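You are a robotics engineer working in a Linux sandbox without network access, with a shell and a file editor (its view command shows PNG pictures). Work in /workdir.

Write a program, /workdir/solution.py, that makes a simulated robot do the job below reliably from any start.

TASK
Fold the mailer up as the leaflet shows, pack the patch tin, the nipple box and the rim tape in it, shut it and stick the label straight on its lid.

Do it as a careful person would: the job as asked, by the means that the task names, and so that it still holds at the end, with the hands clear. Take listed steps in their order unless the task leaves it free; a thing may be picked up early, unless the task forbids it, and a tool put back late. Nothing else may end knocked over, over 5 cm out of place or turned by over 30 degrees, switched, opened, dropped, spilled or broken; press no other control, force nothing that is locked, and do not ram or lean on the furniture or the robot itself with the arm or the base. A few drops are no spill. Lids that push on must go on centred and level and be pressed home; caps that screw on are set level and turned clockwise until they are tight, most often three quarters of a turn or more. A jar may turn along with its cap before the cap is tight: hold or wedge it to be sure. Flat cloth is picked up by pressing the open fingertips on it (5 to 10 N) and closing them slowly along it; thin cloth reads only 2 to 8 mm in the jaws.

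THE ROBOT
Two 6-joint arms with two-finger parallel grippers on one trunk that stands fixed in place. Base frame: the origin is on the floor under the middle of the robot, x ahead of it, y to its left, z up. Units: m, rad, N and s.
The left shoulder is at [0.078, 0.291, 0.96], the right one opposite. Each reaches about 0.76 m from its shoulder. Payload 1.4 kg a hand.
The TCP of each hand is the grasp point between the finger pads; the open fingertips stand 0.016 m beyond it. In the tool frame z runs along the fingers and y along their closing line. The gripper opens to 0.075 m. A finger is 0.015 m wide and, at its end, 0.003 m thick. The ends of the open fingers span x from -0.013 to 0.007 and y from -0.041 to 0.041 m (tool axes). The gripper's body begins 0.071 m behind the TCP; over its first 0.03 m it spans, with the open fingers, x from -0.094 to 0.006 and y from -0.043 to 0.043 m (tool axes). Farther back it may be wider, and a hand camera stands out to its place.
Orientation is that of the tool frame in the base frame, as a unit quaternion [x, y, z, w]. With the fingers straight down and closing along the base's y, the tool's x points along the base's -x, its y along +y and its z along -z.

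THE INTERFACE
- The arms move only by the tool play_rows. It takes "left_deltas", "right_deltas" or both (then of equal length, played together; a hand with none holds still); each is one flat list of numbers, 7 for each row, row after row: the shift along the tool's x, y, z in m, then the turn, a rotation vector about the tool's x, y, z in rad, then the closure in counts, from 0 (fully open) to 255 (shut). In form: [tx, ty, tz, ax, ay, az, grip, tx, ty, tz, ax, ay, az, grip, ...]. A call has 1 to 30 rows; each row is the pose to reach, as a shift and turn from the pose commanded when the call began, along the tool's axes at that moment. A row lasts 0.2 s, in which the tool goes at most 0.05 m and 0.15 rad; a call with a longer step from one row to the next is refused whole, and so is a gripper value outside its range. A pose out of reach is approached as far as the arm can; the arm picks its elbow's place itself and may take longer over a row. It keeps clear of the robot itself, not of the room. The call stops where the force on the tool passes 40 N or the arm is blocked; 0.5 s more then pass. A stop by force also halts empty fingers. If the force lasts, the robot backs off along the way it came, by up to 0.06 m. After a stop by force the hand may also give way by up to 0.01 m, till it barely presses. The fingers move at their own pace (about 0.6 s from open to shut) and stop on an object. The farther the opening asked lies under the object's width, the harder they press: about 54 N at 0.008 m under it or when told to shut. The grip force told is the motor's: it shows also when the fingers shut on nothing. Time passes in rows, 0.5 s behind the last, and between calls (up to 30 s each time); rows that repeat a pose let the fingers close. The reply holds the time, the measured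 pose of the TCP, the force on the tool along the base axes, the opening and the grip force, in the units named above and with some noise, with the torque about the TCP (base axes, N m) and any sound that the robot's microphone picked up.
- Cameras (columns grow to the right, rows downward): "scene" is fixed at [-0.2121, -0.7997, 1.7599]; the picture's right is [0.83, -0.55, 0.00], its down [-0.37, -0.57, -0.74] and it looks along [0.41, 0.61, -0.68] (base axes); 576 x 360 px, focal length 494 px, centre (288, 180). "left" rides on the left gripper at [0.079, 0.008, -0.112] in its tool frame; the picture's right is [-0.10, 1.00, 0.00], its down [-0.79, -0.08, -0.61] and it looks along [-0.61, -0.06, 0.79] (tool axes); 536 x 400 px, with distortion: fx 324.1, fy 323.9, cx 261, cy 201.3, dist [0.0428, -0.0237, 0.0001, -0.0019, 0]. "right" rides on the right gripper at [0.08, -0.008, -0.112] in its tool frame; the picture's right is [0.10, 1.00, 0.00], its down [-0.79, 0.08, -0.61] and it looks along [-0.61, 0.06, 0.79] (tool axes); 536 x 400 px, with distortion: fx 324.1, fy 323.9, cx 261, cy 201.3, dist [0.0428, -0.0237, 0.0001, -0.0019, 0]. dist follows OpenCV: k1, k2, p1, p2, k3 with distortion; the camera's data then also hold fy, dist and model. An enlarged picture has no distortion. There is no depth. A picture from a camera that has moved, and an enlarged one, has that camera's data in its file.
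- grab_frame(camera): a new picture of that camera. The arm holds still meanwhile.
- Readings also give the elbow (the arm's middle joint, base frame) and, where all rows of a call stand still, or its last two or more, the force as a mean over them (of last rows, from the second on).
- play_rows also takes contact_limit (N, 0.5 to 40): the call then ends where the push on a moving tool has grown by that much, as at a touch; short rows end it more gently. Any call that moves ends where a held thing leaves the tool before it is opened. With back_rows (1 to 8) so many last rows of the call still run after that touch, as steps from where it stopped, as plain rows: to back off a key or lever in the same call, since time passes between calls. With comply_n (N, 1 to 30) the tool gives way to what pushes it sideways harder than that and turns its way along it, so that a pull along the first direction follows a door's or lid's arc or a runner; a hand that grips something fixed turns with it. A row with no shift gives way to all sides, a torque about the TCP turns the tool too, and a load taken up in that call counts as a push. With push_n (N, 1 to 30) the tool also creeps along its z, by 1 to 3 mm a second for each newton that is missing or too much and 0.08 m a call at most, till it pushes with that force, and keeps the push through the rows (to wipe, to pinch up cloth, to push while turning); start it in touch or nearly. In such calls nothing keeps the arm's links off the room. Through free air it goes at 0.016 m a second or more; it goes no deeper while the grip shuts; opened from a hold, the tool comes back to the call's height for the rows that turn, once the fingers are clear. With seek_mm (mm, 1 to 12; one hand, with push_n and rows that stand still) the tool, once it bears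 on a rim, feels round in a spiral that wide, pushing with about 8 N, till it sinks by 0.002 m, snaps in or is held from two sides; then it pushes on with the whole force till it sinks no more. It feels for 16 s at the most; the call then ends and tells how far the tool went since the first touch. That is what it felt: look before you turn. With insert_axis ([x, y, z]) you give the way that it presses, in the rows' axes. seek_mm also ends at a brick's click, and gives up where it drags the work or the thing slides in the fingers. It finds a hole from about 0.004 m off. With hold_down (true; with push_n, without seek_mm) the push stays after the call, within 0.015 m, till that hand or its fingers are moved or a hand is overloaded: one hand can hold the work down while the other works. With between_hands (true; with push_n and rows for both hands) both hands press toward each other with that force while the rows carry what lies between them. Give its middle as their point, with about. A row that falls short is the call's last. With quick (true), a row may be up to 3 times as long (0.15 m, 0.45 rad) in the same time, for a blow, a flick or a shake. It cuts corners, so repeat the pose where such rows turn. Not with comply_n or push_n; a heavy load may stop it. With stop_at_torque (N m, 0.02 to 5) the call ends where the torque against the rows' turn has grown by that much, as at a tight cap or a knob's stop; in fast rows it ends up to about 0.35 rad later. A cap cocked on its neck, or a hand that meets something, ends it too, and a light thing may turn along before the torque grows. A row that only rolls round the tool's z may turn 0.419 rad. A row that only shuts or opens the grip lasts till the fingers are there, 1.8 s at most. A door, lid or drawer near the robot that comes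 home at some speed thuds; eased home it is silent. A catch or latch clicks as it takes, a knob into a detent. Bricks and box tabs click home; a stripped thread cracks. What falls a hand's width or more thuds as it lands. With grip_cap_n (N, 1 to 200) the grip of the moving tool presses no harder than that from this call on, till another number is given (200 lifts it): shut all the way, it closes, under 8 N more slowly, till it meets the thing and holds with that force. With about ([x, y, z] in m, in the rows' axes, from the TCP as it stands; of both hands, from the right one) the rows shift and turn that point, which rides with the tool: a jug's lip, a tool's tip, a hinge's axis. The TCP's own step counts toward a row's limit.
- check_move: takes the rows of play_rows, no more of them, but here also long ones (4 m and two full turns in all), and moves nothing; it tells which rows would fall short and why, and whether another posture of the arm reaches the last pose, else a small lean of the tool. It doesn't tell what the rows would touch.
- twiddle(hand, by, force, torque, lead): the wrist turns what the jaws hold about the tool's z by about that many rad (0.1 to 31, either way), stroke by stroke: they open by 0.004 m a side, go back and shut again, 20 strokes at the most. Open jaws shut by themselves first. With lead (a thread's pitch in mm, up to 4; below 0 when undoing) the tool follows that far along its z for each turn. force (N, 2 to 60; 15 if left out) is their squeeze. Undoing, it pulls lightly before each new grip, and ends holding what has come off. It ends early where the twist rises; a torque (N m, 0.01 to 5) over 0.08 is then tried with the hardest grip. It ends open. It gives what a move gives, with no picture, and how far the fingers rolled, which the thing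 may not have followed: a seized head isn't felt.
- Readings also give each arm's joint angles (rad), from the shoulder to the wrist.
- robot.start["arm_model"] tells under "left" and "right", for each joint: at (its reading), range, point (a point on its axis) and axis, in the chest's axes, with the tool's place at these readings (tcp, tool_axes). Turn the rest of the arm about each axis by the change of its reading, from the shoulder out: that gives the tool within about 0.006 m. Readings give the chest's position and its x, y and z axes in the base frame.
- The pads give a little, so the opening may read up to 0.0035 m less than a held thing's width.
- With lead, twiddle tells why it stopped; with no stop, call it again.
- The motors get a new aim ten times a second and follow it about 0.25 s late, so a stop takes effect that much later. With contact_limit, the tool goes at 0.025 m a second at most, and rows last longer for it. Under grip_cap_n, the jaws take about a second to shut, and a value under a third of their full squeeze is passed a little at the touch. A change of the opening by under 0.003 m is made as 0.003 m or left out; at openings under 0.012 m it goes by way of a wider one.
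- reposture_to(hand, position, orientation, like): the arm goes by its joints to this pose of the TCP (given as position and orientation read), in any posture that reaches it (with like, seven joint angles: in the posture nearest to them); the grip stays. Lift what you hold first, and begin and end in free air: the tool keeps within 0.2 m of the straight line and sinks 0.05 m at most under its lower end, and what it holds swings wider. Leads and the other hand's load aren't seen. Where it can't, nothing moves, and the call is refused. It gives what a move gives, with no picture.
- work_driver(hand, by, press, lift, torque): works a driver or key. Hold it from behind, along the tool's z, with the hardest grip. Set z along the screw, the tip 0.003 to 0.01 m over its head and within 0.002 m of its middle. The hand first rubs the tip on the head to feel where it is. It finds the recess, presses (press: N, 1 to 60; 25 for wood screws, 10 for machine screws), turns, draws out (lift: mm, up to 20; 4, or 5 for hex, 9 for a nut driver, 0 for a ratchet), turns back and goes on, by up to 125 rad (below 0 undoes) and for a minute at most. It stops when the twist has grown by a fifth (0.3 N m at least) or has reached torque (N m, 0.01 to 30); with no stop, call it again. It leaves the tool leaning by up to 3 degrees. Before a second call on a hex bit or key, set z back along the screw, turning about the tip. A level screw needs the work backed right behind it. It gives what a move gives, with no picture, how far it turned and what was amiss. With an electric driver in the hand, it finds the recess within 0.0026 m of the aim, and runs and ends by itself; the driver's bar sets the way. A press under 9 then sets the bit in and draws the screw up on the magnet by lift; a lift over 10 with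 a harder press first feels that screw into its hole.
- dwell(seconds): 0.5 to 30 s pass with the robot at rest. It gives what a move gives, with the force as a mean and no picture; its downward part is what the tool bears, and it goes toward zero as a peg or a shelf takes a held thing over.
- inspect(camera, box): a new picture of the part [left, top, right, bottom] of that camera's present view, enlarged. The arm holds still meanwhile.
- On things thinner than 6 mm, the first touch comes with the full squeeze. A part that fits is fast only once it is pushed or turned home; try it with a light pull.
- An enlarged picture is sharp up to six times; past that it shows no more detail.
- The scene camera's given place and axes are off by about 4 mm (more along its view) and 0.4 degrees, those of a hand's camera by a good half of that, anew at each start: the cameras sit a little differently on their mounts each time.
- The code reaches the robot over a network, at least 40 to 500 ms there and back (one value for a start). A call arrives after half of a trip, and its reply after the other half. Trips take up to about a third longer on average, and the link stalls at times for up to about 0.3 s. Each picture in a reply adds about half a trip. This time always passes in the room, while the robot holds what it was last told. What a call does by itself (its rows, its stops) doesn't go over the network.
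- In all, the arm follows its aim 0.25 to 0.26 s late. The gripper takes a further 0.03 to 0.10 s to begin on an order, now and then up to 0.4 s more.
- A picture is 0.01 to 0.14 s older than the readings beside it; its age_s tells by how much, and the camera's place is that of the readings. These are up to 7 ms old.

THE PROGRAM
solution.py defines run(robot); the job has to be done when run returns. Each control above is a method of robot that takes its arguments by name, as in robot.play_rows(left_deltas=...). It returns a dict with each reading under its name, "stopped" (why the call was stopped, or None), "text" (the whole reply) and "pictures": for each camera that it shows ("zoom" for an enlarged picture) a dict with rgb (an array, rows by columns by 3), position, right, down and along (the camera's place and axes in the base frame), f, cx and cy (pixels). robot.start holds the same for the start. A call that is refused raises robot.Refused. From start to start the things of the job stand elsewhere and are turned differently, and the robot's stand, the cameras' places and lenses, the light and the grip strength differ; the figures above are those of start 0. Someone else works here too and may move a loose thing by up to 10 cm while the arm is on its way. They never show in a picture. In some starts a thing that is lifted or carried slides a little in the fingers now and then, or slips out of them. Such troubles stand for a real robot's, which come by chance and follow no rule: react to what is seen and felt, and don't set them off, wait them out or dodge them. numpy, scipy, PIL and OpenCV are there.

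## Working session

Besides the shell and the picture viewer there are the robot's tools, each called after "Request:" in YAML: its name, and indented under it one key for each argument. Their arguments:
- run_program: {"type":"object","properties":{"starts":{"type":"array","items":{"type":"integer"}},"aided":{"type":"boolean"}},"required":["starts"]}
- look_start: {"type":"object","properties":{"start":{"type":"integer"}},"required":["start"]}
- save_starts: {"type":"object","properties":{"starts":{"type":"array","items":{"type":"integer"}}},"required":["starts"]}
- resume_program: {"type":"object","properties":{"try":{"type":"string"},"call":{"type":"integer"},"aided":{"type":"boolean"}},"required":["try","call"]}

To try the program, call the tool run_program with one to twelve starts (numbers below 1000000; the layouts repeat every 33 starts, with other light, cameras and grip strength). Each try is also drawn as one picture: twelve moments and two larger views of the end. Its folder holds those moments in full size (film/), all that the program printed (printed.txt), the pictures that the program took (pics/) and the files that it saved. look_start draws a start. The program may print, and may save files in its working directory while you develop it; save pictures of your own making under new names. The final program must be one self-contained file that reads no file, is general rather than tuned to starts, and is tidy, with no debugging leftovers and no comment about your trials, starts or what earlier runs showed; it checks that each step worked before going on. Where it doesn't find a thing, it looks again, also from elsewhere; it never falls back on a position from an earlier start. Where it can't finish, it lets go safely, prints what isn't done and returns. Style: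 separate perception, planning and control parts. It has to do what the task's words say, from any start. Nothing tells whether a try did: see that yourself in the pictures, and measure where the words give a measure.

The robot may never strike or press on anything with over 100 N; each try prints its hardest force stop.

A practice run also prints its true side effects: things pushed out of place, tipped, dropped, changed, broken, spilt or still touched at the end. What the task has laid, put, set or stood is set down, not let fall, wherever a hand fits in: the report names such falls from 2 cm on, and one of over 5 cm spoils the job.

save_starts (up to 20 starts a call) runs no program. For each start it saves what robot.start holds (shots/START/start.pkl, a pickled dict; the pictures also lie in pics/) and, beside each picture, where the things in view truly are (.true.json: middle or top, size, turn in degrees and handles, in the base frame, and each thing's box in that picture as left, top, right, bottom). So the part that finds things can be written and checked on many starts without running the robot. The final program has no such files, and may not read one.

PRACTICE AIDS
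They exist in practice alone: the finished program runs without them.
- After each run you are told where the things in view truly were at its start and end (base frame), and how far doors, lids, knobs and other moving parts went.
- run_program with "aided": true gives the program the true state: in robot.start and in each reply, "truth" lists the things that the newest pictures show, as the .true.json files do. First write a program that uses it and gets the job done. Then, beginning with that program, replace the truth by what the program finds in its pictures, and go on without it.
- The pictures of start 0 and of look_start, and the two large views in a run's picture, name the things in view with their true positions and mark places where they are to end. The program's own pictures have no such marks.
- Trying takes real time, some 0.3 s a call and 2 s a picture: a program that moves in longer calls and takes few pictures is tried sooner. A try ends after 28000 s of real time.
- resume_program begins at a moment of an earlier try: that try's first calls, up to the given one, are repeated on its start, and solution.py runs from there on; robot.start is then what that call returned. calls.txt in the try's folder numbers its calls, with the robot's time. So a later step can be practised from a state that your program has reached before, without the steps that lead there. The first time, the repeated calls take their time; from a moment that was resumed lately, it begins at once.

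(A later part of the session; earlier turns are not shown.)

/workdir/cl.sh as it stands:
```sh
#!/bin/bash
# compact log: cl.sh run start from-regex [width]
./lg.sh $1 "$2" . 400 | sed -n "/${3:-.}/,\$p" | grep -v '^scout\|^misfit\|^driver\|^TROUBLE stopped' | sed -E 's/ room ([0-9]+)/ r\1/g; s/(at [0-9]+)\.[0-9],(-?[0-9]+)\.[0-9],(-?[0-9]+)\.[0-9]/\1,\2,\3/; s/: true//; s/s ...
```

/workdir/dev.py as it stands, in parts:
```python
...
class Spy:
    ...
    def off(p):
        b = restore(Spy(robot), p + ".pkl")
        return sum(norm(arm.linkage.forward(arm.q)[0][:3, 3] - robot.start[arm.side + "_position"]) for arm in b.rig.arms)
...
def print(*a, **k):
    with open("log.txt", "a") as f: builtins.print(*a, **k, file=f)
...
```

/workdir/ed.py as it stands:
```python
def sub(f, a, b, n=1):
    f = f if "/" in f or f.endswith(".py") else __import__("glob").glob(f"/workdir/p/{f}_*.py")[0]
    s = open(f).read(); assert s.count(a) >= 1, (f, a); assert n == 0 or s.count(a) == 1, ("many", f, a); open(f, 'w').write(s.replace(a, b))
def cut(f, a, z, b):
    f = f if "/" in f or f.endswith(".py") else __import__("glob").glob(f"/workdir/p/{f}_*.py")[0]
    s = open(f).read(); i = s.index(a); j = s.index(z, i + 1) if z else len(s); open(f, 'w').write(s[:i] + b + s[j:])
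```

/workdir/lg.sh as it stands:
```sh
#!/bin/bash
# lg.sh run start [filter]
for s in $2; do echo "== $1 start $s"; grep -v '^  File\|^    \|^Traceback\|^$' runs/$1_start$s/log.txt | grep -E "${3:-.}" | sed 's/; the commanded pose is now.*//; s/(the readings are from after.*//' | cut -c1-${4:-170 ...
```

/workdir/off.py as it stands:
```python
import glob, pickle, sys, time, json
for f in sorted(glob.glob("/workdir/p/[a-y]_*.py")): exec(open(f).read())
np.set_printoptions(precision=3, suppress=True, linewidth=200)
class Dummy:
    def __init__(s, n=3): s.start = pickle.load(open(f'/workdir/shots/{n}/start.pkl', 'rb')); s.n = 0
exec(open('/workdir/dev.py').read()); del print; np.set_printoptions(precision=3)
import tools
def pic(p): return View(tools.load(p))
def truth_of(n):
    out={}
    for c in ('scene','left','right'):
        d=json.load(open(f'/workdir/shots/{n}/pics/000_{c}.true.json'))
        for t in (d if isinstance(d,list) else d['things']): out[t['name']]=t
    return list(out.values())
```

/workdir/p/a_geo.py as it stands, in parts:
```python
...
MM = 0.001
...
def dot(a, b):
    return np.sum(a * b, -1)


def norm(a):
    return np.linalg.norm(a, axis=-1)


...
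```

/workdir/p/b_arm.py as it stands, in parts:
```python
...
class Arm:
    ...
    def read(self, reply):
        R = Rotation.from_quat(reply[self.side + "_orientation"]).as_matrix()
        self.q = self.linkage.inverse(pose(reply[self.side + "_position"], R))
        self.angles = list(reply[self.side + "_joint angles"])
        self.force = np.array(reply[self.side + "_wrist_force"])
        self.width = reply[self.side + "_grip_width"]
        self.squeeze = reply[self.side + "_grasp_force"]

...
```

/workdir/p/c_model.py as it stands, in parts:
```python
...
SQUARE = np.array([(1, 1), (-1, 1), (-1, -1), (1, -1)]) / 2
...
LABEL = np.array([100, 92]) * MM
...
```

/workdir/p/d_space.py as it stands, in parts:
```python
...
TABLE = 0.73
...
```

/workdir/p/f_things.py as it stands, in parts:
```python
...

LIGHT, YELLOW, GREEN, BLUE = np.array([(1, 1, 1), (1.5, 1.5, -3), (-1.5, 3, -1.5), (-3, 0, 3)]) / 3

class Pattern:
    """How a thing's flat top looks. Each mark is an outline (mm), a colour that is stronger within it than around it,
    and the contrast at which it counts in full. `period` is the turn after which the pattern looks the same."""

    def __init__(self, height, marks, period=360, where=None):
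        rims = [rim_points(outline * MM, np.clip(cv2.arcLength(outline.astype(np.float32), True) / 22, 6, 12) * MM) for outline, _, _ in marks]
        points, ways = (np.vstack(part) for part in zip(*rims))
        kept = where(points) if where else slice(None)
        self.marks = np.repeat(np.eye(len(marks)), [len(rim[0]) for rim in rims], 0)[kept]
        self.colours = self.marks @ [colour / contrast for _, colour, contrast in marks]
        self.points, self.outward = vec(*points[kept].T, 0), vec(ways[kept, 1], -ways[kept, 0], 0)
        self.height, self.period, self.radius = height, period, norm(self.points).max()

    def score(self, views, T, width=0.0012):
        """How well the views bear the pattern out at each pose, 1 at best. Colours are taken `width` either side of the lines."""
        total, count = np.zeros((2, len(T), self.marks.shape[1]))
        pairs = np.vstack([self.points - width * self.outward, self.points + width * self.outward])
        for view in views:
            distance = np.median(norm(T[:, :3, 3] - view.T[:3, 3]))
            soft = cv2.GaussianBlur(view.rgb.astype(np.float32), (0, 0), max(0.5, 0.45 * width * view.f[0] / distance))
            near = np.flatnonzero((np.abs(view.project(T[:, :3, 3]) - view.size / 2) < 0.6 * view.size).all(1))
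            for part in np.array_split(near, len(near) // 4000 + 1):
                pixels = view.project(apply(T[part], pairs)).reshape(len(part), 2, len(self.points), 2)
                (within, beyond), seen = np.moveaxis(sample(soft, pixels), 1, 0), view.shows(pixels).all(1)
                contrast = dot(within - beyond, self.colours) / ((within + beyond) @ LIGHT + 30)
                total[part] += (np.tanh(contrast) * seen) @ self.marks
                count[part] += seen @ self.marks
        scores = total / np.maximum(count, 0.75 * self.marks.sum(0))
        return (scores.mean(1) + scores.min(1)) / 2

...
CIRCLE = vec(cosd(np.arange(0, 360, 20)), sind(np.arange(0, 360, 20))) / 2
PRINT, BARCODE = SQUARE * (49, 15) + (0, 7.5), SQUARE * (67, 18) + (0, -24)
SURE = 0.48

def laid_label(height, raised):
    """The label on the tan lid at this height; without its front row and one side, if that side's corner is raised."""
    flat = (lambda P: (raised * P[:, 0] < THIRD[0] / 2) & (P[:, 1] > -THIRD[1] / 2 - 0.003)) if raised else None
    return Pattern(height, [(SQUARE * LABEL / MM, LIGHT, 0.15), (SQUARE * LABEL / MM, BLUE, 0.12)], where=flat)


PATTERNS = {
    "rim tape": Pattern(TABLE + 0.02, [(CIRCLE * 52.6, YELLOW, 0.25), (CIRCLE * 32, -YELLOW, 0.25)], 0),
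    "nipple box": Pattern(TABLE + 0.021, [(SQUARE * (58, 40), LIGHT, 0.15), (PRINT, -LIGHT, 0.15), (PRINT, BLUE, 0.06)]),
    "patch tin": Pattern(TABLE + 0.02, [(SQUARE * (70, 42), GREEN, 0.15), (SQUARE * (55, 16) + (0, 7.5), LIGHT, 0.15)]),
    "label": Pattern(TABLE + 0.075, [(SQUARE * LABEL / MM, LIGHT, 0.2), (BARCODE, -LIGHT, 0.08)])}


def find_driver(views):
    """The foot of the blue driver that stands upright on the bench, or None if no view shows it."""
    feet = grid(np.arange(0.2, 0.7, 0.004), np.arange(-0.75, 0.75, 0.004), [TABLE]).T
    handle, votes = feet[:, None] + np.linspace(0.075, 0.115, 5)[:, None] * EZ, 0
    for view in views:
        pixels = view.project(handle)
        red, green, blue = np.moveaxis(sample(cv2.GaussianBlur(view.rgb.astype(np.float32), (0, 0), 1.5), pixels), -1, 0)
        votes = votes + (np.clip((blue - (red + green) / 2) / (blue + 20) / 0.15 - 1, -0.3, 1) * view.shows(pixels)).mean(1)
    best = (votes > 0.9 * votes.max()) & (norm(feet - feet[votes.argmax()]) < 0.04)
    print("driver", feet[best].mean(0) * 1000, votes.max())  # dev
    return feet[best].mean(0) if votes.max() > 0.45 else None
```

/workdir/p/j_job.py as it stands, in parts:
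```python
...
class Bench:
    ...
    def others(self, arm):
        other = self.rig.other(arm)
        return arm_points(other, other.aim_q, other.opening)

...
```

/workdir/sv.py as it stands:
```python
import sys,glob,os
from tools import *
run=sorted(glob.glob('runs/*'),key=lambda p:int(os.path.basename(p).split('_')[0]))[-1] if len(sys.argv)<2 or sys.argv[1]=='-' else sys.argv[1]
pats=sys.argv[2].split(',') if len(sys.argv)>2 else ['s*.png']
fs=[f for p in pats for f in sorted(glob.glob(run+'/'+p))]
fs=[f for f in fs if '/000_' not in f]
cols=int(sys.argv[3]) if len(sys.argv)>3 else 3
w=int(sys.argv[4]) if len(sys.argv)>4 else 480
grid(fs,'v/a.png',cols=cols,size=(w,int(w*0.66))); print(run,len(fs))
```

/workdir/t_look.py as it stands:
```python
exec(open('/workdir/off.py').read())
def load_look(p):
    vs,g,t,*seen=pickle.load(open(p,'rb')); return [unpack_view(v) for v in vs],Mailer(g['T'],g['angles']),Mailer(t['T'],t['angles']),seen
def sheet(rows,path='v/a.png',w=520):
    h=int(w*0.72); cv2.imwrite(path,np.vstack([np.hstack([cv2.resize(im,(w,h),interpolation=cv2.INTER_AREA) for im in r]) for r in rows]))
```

View /workdir/v/a.png

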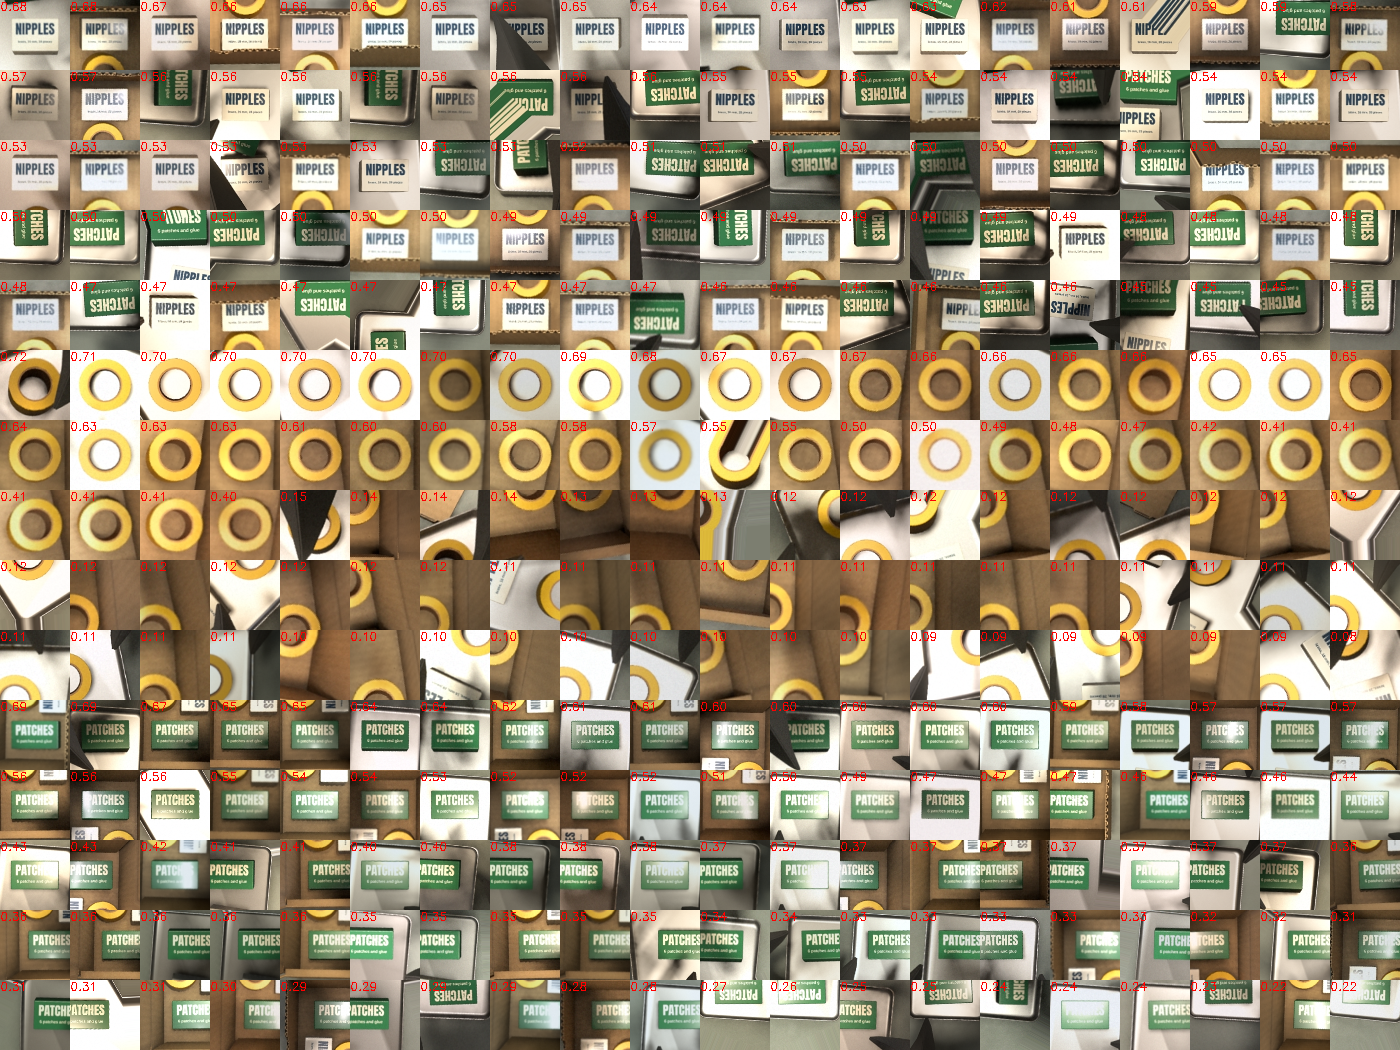

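```bash
cd /workdir && PYTHONPATH=/workdir python3 - <<'EOF'
from ed import *
f='p/f_things.py'
sub(f,'''LIGHT, YELLOW, GREEN, BLUE = np.array([(1, 1, 1), (1.5, 1.5, -3), (-1.5, 3, -1.5), (-3, 0, 3)]) / 3''',
'''LIGHT, YELLOW, GREEN, BLUE, VIOLET = np.array([(1, 1, 1), (1.5, 1.5, -3), (-1.5, 3, -1.5), (-3, 0, 3), (0, -3, 3)]) / 3''')
sub(f,'''Each mark is an outline (mm), a colour that is stronger within it than around it,
    and the contrast at which it counts in full. `period` is the turn after which the pattern looks the same."""''',
'''Each mark is an outline (mm) and a colour, or either of two, that is stronger within it than
    around it, over the contrast at which it counts in full. `period` is the turn after which the pattern looks the same."""''')
sub(f,'for outline, _, _ in marks]','for outline, *_ in marks]')
sub(f,'''self.colours = self.marks @ [colour / contrast for _, colour, contrast in marks]''','''self.colours = [self.marks @ [mark[which] for mark in marks] for which in (1, -1)]''')
sub(f,'''contrast = dot(within - beyond, self.colours) / ((within + beyond) @ LIGHT + 30)''',
'''contrast = np.maximum(*[np.einsum("ijk,jk->ij", within - beyond, colour) for colour in self.colours]) / ((within + beyond) @ LIGHT + 30)''')
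sub(f,'''[(SQUARE * LABEL / MM, LIGHT, 0.15), (SQUARE * LABEL / MM, BLUE, 0.12)]''','''[(SQUARE * LABEL / MM, LIGHT / 0.15), (SQUARE * LABEL / MM, BLUE / 0.12)]''')
cut(f,'PATTERNS = {','\n\n\ndef find_driver','''PATTERNS = {
    "rim tape": Pattern(TABLE + 0.02, [(CIRCLE * 52.6, YELLOW / 0.15), (CIRCLE * 32, -YELLOW / 0.15)], 0),
    "nipple box": Pattern(TABLE + 0.021, [(SQUARE * (58, 40), LIGHT / 0.15, YELLOW / 0.04), (PRINT, -LIGHT / 0.1), (PRINT, VIOLET / 0.035)]),
    "patch tin": Pattern(TABLE + 0.02, [(SQUARE * (70, 42), GREEN / 0.1), (SQUARE * (55, 16) + (0, 7.5), LIGHT / 0.12)]),
    "label": Pattern(TABLE + 0.075, [(SQUARE * LABEL / MM, LIGHT / 0.2), (BARCODE, -LIGHT / 0.08)])}''')
EOF
export OMP_NUM_THREADS=1 OPENBLAS_NUM_THREADS=1; time (python3 t_v.py 'nipple box' 0.66; python3 t_v.py 'rim tape' 0.72; python3 t_v.py 'patch tin' 0.6); python3 -c "
import cv2,numpy as np
cv2.imwrite('v/a.png',np.vstack([cv2.imread('v/%s.png'%c)[:h] for c,h in zip('nrp',(280,70,210))]))"
```

```text
306 [0.9  0.81 0.77 0.73 0.66 0.64 0.61 0.54 0.5  0.48 0.47 0.46 0.45 0.45 0.44 0.43 0.43 0.42 0.42 0.41 0.41 0.4  0.4  0.39 0.39 0.38 0.38 0.37 0.37 0.36 0.36 0.35 0.35 0.35 0.34 0.33 0.32 0.32 0.31
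 0.31 0.3  0.3  0.29 0.29 0.28 0.27 0.26 0.25 0.24 0.21 0.18]
60 [0.96 0.9  0.87 0.82 0.65 0.19 0.16 0.15 0.14 0.13]
65 [0.95 0.87 0.77 0.7  0.65 0.54 0.44 0.42 0.39 0.32 0.27]
real	2m7.923s
user	3m48.154s
sys	0m22.715s
```

View /workdir/v/a.png

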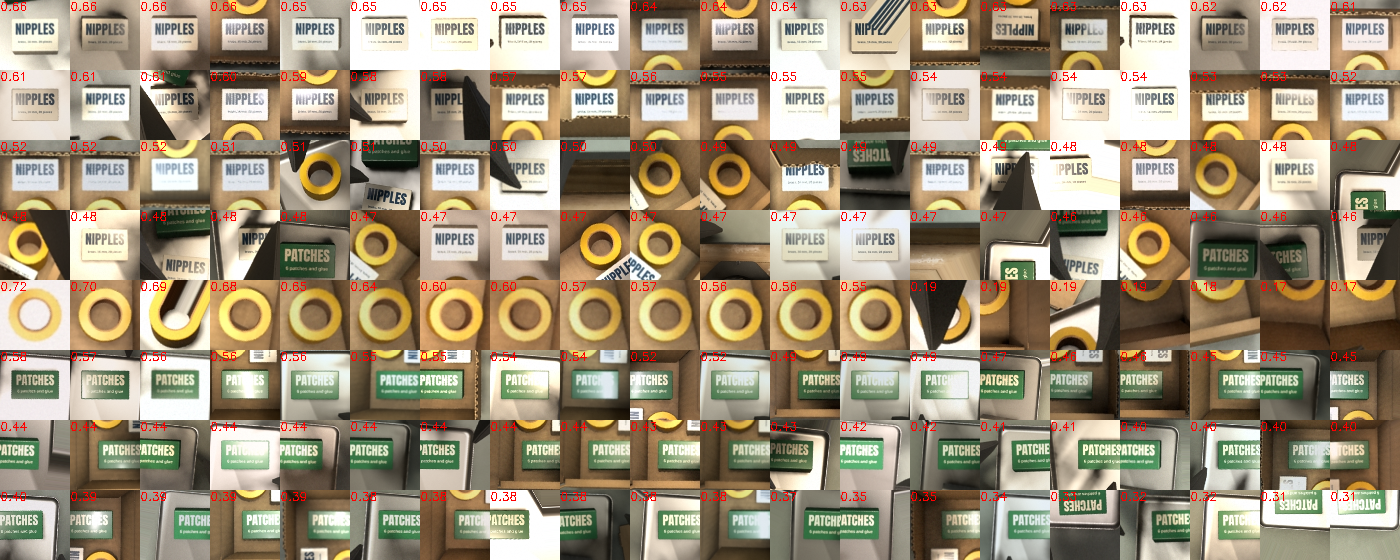

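```bash
cd /workdir && PYTHONPATH=/workdir python3 - <<'EOF'
from ed import *
f='p/f_things.py'
sub(f,'''`period` is the turn after which the pattern looks the same."""''','''`period` is the turn after which the pattern looks the same.
    A `plain` face is of one colour between its first mark and the others."""''')
sub(f,'period=360, where=None):','period=360, where=None, plain=False):')
sub(f,'''        self.height, self.period, self.radius = height, period, norm(self.points).max()''','''        self.height, self.period, self.plain, self.radius = height, period, plain, norm(self.points).max()''')
sub(f,'''                total[part] += (np.tanh(contrast) * seen) @ self.marks
''','''                merit = np.tanh(contrast)
                if self.plain:
                    face = np.where(self.marks[:, :1], within, beyond)
                    mean = (face * seen[..., None]).sum(1, keepdims=True) / seen.sum(1).clip(1)[:, None, None]
                    merit -= 2 * (np.abs(face - mean) @ LIGHT / (mean @ LIGHT + 15) - 0.1).clip(0, 0.5)
                total[part] += (merit * seen) @ self.marks
''')
sub(f,'''(PRINT, -LIGHT / 0.1), (PRINT, VIOLET / 0.035)]),''','''(PRINT, -LIGHT / 0.08), (PRINT, VIOLET / 0.025)], plain=True),''')
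EOF
export OMP_NUM_THREADS=1 OPENBLAS_NUM_THREADS=1; time (python3 t_v.py 'nipple box' 0.7); cp v/n.png v/a.png
```

```text
306 [0.9  0.82 0.76 0.71 0.67 0.64 0.59 0.57 0.53 0.49 0.45 0.41 0.38 0.37 0.35 0.32 0.31 0.3  0.29 0.28 0.28 0.27 0.26 0.25 0.25 0.25 0.24 0.24 0.23 0.23 0.23 0.22 0.22 0.22 0.21 0.21 0.21 0.2  0.2
 0.19 0.19 0.19 0.18 0.18 0.17 0.16 0.15 0.14 0.13 0.1  0.08]
real	2m19.384s
user	4m12.339s
sys	0m21.582s
```

View /workdir/v/a.png

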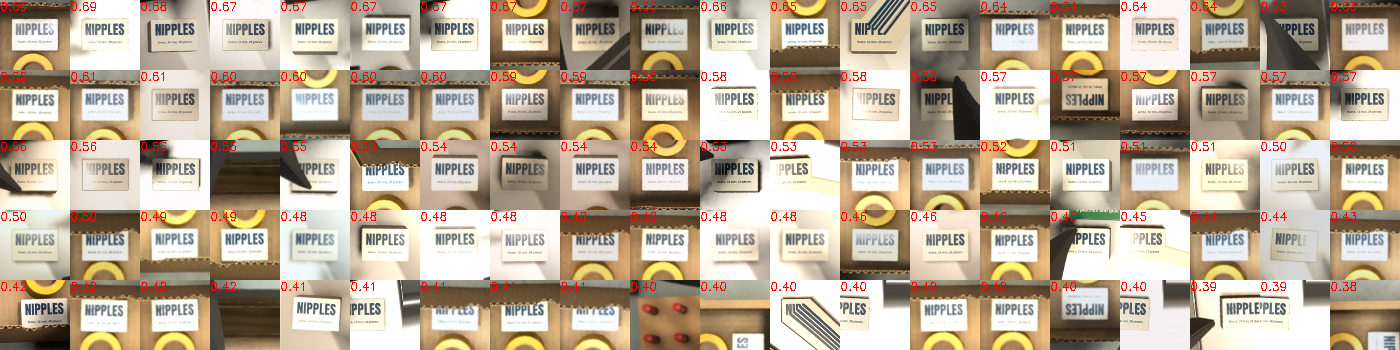

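```bash
cd /workdir && PYTHONPATH=/workdir python3 - <<'EOF'
from ed import *
f='p/f_things.py'
sub(f,'A `plain` face is of one colour between','A `plain` face is of one pale colour between')
sub(f,'''- 0.1).clip(0, 0.5)
''','''- 0.1).clip(0, 0.5) + (1 - mean.min(-1) / 80).clip(0)
''')
sub(f,'SURE = 0.48','SURE = 0.46')
EOF
for s in 35 48 55 26 27 29 31; do ./cl.sh 095 $s '== stick' 200 | grep -v '^==\|^locate\|^still\|^tap\|peeled\|^\['; echo; done; grep -h '^laid\|^label' runs/0{89,93}_start*/log.txt
```

```text
peel left None [49,0.014,0.009,19,20,15,21,-0.502] r6 | right lid [89,0.038,-0.506] r18 
 laid true label [14.1 -2.6 85.5] yaw -6.0 8 [0.804,0.83]
laid [-0.1 -1.3 0. 0. 0. -5.9] 0.66
 [905] TEXT left hand out of reach,approached as far as the arm can: row 8 (row 8: the arm would meet the other arm; short by 0.005 m and 0.0 rad)
 [905] STOP l tip [ -9.3 -36.9 116.7] aim-at [ -6.7 -0.8 -30. ] F [ 0.4 -0.4 -1. ] w 0.3 sq 19
 [905] STOP r tip [ 4.6 -28.2 254.4] aim-at [-0.2 0.7 -0. ] F [ 0.9 -1.8 0.3] w 74.5 sq 0
 [906] STOP front=89 lid=91 flap=88 tR=83 feL=90 beL=90 wL=90 oL=90 tL=88 iL=91 at 384,-146,-0 
TROUBLE the left hand falls short
TROUBLE the label is not in sight
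TROUBLE the label is not in sight
<run_path>.Trouble: the label does not get onto the lid (the label is not in sight)

peel left None [41,0.019,0.009,33,5,8,40,-0.761] r6 | right lid [50,0.007,0.564] r20 
 laid true label [20.3 -5.8 86.5] yaw 0.5 9 [0.802,0.835]
laid [ 1.8 -3.6 0. 0. 0. -0.6] 0.73
 released true label [14.9 -5.6 73.5] yaw -0.5 2 [0.802,0.807]
 end true label [15.2 -5. 72.5] yaw -0.5 2 [0.802,0.806]
label [ 2.6 -3.1 0. 0. 0. -0.3] 0.80

peel right None [1,0.016,0.01,32,5,24,17,-0.115] r8 | left lid [75,-41,-0.97] r16 
 laid true label [17.3 0.9 84.5] yaw 0.0 3 [0.803,0.828]
laid [ 4.3 -1.1 0. 0. 0. -1.1] 0.85
 released true label [16.3 -0.1 73.5] yaw 0.0 3 [0.803,0.808]
 end true label [16.9 0.2 72.5] yaw -0.1 2 [0.802,0.806]
label [ 4.9 -0.9 0. 0. 0. -0.6] 0.81

peel left None [48,0.018,0.008,29,9,13,33,-0.403] r7 | right lid [50,-0.017,0.414] r24 
 laid true label [-1.1 -9.3 90.5] yaw 5.4 15 [0.804,0.84]
laid [ -6.9 -10.3 0. 0. 0. 3.9] 0.83
 laid true label [ 6.4 1.9 90.5] yaw 1.4 15 [0.804,0.84]
laid [-0.1 1.6 0. 0. 0. -1. ] 0.81
 released true label [ 1.6 0.2 77.5] yaw -0.6 10 [0.803,0.815]
 end true label [ 1.7 0.5 72.5] yaw -0.6 2 [0.802,0.806]
label [-0.2 1.4 0. 0. 0. -2.6] 0.79

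peel left None [44,0.011,0.009,25,12,15,19,-0.681] r7 | right lid [96,0.02,-0.457] r18 
 laid true label [ 7.6 -2.9 83.5] yaw 2.0 7 [0.803,0.827]
laid [-2.4 -3.4 0. 0. 0. 1.3] 0.80
 released true label [ 5.6 -3. 75.5] yaw 1.0 8 [0.802,0.812]
 end true label [ 4.9 -3. 72.5] yaw 0.9 2 [0.802,0.806]
label [-2.2 -2.9 0. 0. 0. 0.9] 0.73

peel left None [53,0.017,0.008,26,17,11,31,-0.075] r7 | right lid [50,0.132,0.073] r24 
 laid true label [ 6.3 -2.9 87.5] yaw 1.3 14 [0.802,0.835]
laid [-5.7 2.5 0. 0. 0. -0.3] 0.78
 released true label [ 2.2 -2.4 73.5] yaw 1.3 2 [0.802,0.807]
 end true label [ 1.3 -2.8 72.5] yaw 1.3 2 [0.802,0.806]
label [-5.3 2.4 0. 0. 0. 0.6] 0.75

peel left None [49,0.015,0.009,20,20,13,28,-0.925] r6 | right lid [59,-0.01,0.191] r24 
 laid true label [13.6 2.3 85.5] yaw 2.2 9 [0.803,0.831]
laid [-0.3 -1.2 0. 0. 0. 1.3] 0.79
 released true label [11.6 2.3 76.5] yaw 2.2 10 [0.802,0.815]
 end true label [11.7 1.8 72.5] yaw 2.2 2 [0.802,0.806]
label [-0.3 -0.8 0. 0. 0. 1.6] 0.78

laid [-2.1  1.1  0.   0.   0.  -0.4] 0.87
label [ 2.4  1.4  0.   0.   0.  -0.9] 0.74
laid [14.2 10.4  0.   0.   0.   0. ] 0.83
laid [15.3 10.6  0.   0.   0.  -0.5] 0.78
laid [14.8 10.3  0.   0.   0.  -0.3] 0.78
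laid [14.8 10.3  0.   0.   0.  -0.4] 0.77
label [ 13.7 -37.9   0.    0.    0.    1.4] 0.28
laid [-5.9  4.6  0.   0.   0.   0.8] 0.87
laid [0.  1.5 0.  0.  0.  0.6] 0.87
label [ 0.6  1.5  0.   0.   0.  -0.9] 0.71
laid [-5.   1.7  0.   0.   0.  -0.9] 0.87
label [-4.1  1.9  0.   0.   0.  -1.7] 0.70
laid [-1.2  1.7  0.   0.   0.  -1.3] 0.84
label [-1.7  2.1  0.   0.   0.  -2.1] 0.72
laid [-1.1  2.   0.   0.   0.   0.9] 0.71
label [-1.1  2.3  0.   0.   0.   0.6] 0.79
laid [-5.5  2.8  0.   0.   0.  -0.7] 0.85
label [-5.1  3.3  0.   0.   0.  -1. ] 0.78
laid [-7.3  0.   0.   0.   0.   0.3] 0.74
laid [ 0.4 -0.7  0.   0.   0.   0.4] 0.76
label [ 0.5 -0.2  0.   0.   0.  -0.7] 0.73
laid [-3.1  4.   0.   0.   0.   0.7] 0.78
laid [ 3.6 -1.1  0.   0.   0.   0.5] 0.77
label [ 7.  -0.7  0.   0.   0.   0.9] 0.68
laid [-3.8  3.1  0.   0.   0.  -0.5] 0.70
laid [ -0.8 -19.1   0.    0.    0.   13.3] 0.47
laid [ 12.  -13.3   0.    0.    0.    8.3] 0.40
laid [-3.8 -4.   0.   0.   0.  -2.4] 0.31
label [ -2.6  26.4   0.    0.    0.  -18.5] 0.61
laid [-6.9  4.5  0.   0.   0.   0.3] 0.74
laid [5.5 5.5 0.  0.  0.  8.1] 0.64
laid [-0.8 -6.   0.   0.   0.   2.2] 0.49
laid [ -3.6 -40.4   0.    0.    0.   -3.1] 0.39
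laid [-6.5  1.6  0.   0.   0.   2.2] 0.65
laid [-1.2  1.1  0.   0.   0.  -0. ] 0.64
label [-0.9  1.4  0.   0.   0.  -0.9] 0.76
```

```bash
cd /workdir && for s in 35 48 55 26 27 29 31; do echo $s $(grep -h '^locate label\|^still label' runs/095_start$s/log.txt | tr -s ' ' | sed 's/locate label//; s/array//g'); done; python3 - <<'EOF'
exec(open('/workdir/off.py').read())
for n in (35,48,55,26,27,29,31):
    d={t['name']:t for t in truth_of(n%33)}; print(n,d['label']['centre'],d['label']['yaw'])
EOF
ls runs/095_start35/s{6,7}*.png; python3 sv.py runs/095_start35 's6[7-9]*.png,s7[0-2]*.png' 3 536
```

```text
35 [501.8 320.9] -101 0.84 [501.5 321.2] -101 0.80 still label [(([ 3.3, -4. ]), 0.56), (([-0.9, -5. ]), 0.83)] [501.5 331.8] 108 0.29 [442.9 330.9] 79 0.32 [527.4 316. ] -99 0.27 [558.7 331.5] 111 0.21 [ 498.4 -116.1] 179 0.15 [ 549.3 -186.5] -21 0.12 [ 517.7 -171.6] -62 0.09 [ 487.3 -186.2] 47 0.15 [ 300.7 -268.6] 89 0.19 [ 486.5 -251.2] -131 0.19 [ 302.2 -220.2] -129 0.21 [ 296.9 -216.3] 89 0.18 [ 287.3 -405.1] -48 0.18 [ 237.9 -377.7] 90 0.35 [ 218.6 -412.4] 178 0.31 [ 220.1 -371.3] 180 0.32 [ 223.5 -178.5] 180 0.30 [ 237.7 -166.8] 92 0.29 [ 328.2 -228.4] -8 0.22 [ 221.6 -183.1] -180 0.28 [325.5 94.5] -91 0.30 [200.2 101.1] -89 0.25 [339.8 135.6] 81 0.29 [240.6 186.3] -91 0.27 [328. 372.3] -98 0.28 [191.4 390. ] -91 0.25 [283.7 336.2] 81 0.27 [307.3 377.2] 96 0.23 [ 549.7 -300.9] -133 0.29 [ 566.5 -316. ] 137 0.21 [ 543. -321.8] -134 0.28 [ 642.4 -351.7] 137 0.25 [ 484.6 -179.9] -89 0.16 [674.7 -49.4] 76 0.28 [ 477.2 -186.9] -88 0.18 [477.3 -94.9] -92 0.18 [592.4 133.5] -111 0.14 [503.3 174.6] 80 0.23 [528.2 156.1] 65 0.18 [551.5 168.1] -87 0.12 [584.5 350.3] -128 0.29 [589.8 286.7] 124 0.16 [447.3 343.6] 70 0.15 [449.3 329.1] 80 0.15 [445.2 326.6] 86 0.14 [442.2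 330.8] 79 0.31 [535. 339.] 170 0.28 [510.9 226.5] 27 0.27 [ 498.9 -116. ] 175 0.14 [ 547.9 -185.6] -20 0.11 [ 518.7 -173.6] -68 0.08 [ 493.4 -195.3] 49 0.15 [ 301.4 -268. ] 88 0.18 [ 487.8 -251.4] -135 0.20 [ 314.9 -207.8] -137 0.23 [ 296.3 -215.8] 89 0.17 [ 285.8 -409.9] -44 0.18 [ 238.6 -378.3] 88 0.35 [ 218.5 -410.4] 176 0.28 [ 220.1 -373.8] 179 0.31 [ 222.9 -175.5] 179 0.32 [ 239.1 -165.6] 92 0.26 [ 329.4 -227.9] -7 0.23 [ 220.5 -183.6] -180 0.28 [326.5 108.9] -92 0.27 [199.4 101.1] -90 0.24 [223.4 113.6] -5 0.29 [240.5 169.4] -91 0.28 [329.8 300.2] -92 0.25 [190.7 390.4] -91 0.25 [247.9 317.7] 1 0.29 [237.4 419.9] -1 0.29 [ 549.5 -300.7] -134 0.28 [ 567.6 -315.7] 137 0.20 [ 543.1 -322.5] -134 0.28 [ 643.5 -351.4] 136 0.26 [ 516.8 -123.4] -93 0.12 [667. -79.6] 76 0.24 [ 477.1 -187.4] -89 0.17 [ 503.4 -215.4] 49 0.21 [515.1 196.4] 115 0.25 [476.1 151.8] 27 0.22 [519.7 154.2] 113 0.22 [468.9 196.6] -64 0.23 [440. 296.] 89 0.15 [480.8 406. ] 47 0.17 [445.8 337.4] 70 0.15 [523. 324.4] -100 0.21
48 [335.8 329.4] -94 0.82 [335.8 329.7] -93 0.82 still label [(([-1.5, 1.1]), 0.74), (([ 1.4, -7.9]), 0.81)]
55 [402.7 267.3] -52 0.77 [403. 267.6] -53 0.78 still label [(([-1.7, -1.7]), 0.65), (([ 1.6, -4.4]), 0.8)]
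26 [280.9 417.2] -94 0.82 [281.2 416.8] -94 0.83 still label [(([-1.7, 2.8]), 0.69), (([ 2.6, -3.4]), 0.83)]
27 [372.8 346.9] -109 0.80 [372.7 346.6] -109 0.80 still label [(([ 2.1, -1.7]), 0.67), (([ 2.2, -8.1]), 0.81)]
29 [371.2 422.9] -76 0.78 [371.2 423.2] -76 0.79 still label [(([2.6, 1.4]), 0.6), (([ 0.5, -4.8]), 0.89)]
31 [332.3 448.2] -95 0.82 [332.9 448.5] -95 0.80 still label [(([ 0.3, -0. ]), 0.7), (([16.1, 0.6]), 0.18)]
35 [0.496, 0.321, 0.805] -100.0
48 [0.332, 0.328, 0.805] -93.0
55 [0.405, 0.267, 0.805] -53.0
26 [0.263, 0.422, 0.805] -91.0
27 [0.369, 0.35, 0.805] -108.0
29 [0.359, 0.428, 0.805] -75.0
31 [0.332, 0.449, 0.805] -94.0
runs/095_start35/s60_look.png
runs/095_start35/s61_look.png
runs/095_start35/s62_wait.png
runs/095_start35/s63_look.png
runs/095_start35/s64_locate.png
runs/095_start35/s65_wait.png
runs/095_start35/s66_look.png
runs/095_start35/s67_locate.png
runs/095_start35/s68_peeled.png
runs/095_start35/s69_peeled.png
runs/095_start35/s70_laid.png
runs/095_start35/s71_laid.png
runs/095_start35/s72_STOP.png
runs/095_start35/s73_look.png
runs/095_start35/s74_locate.png
runs/095_start35/s75_locate.png
runs/095_start35/s76_locate.png
runs/095_start35/s77_locate.png
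runs/095_start35/s78_locate.png
runs/095_start35/s79_locate.png
runs/095_start35 6
```

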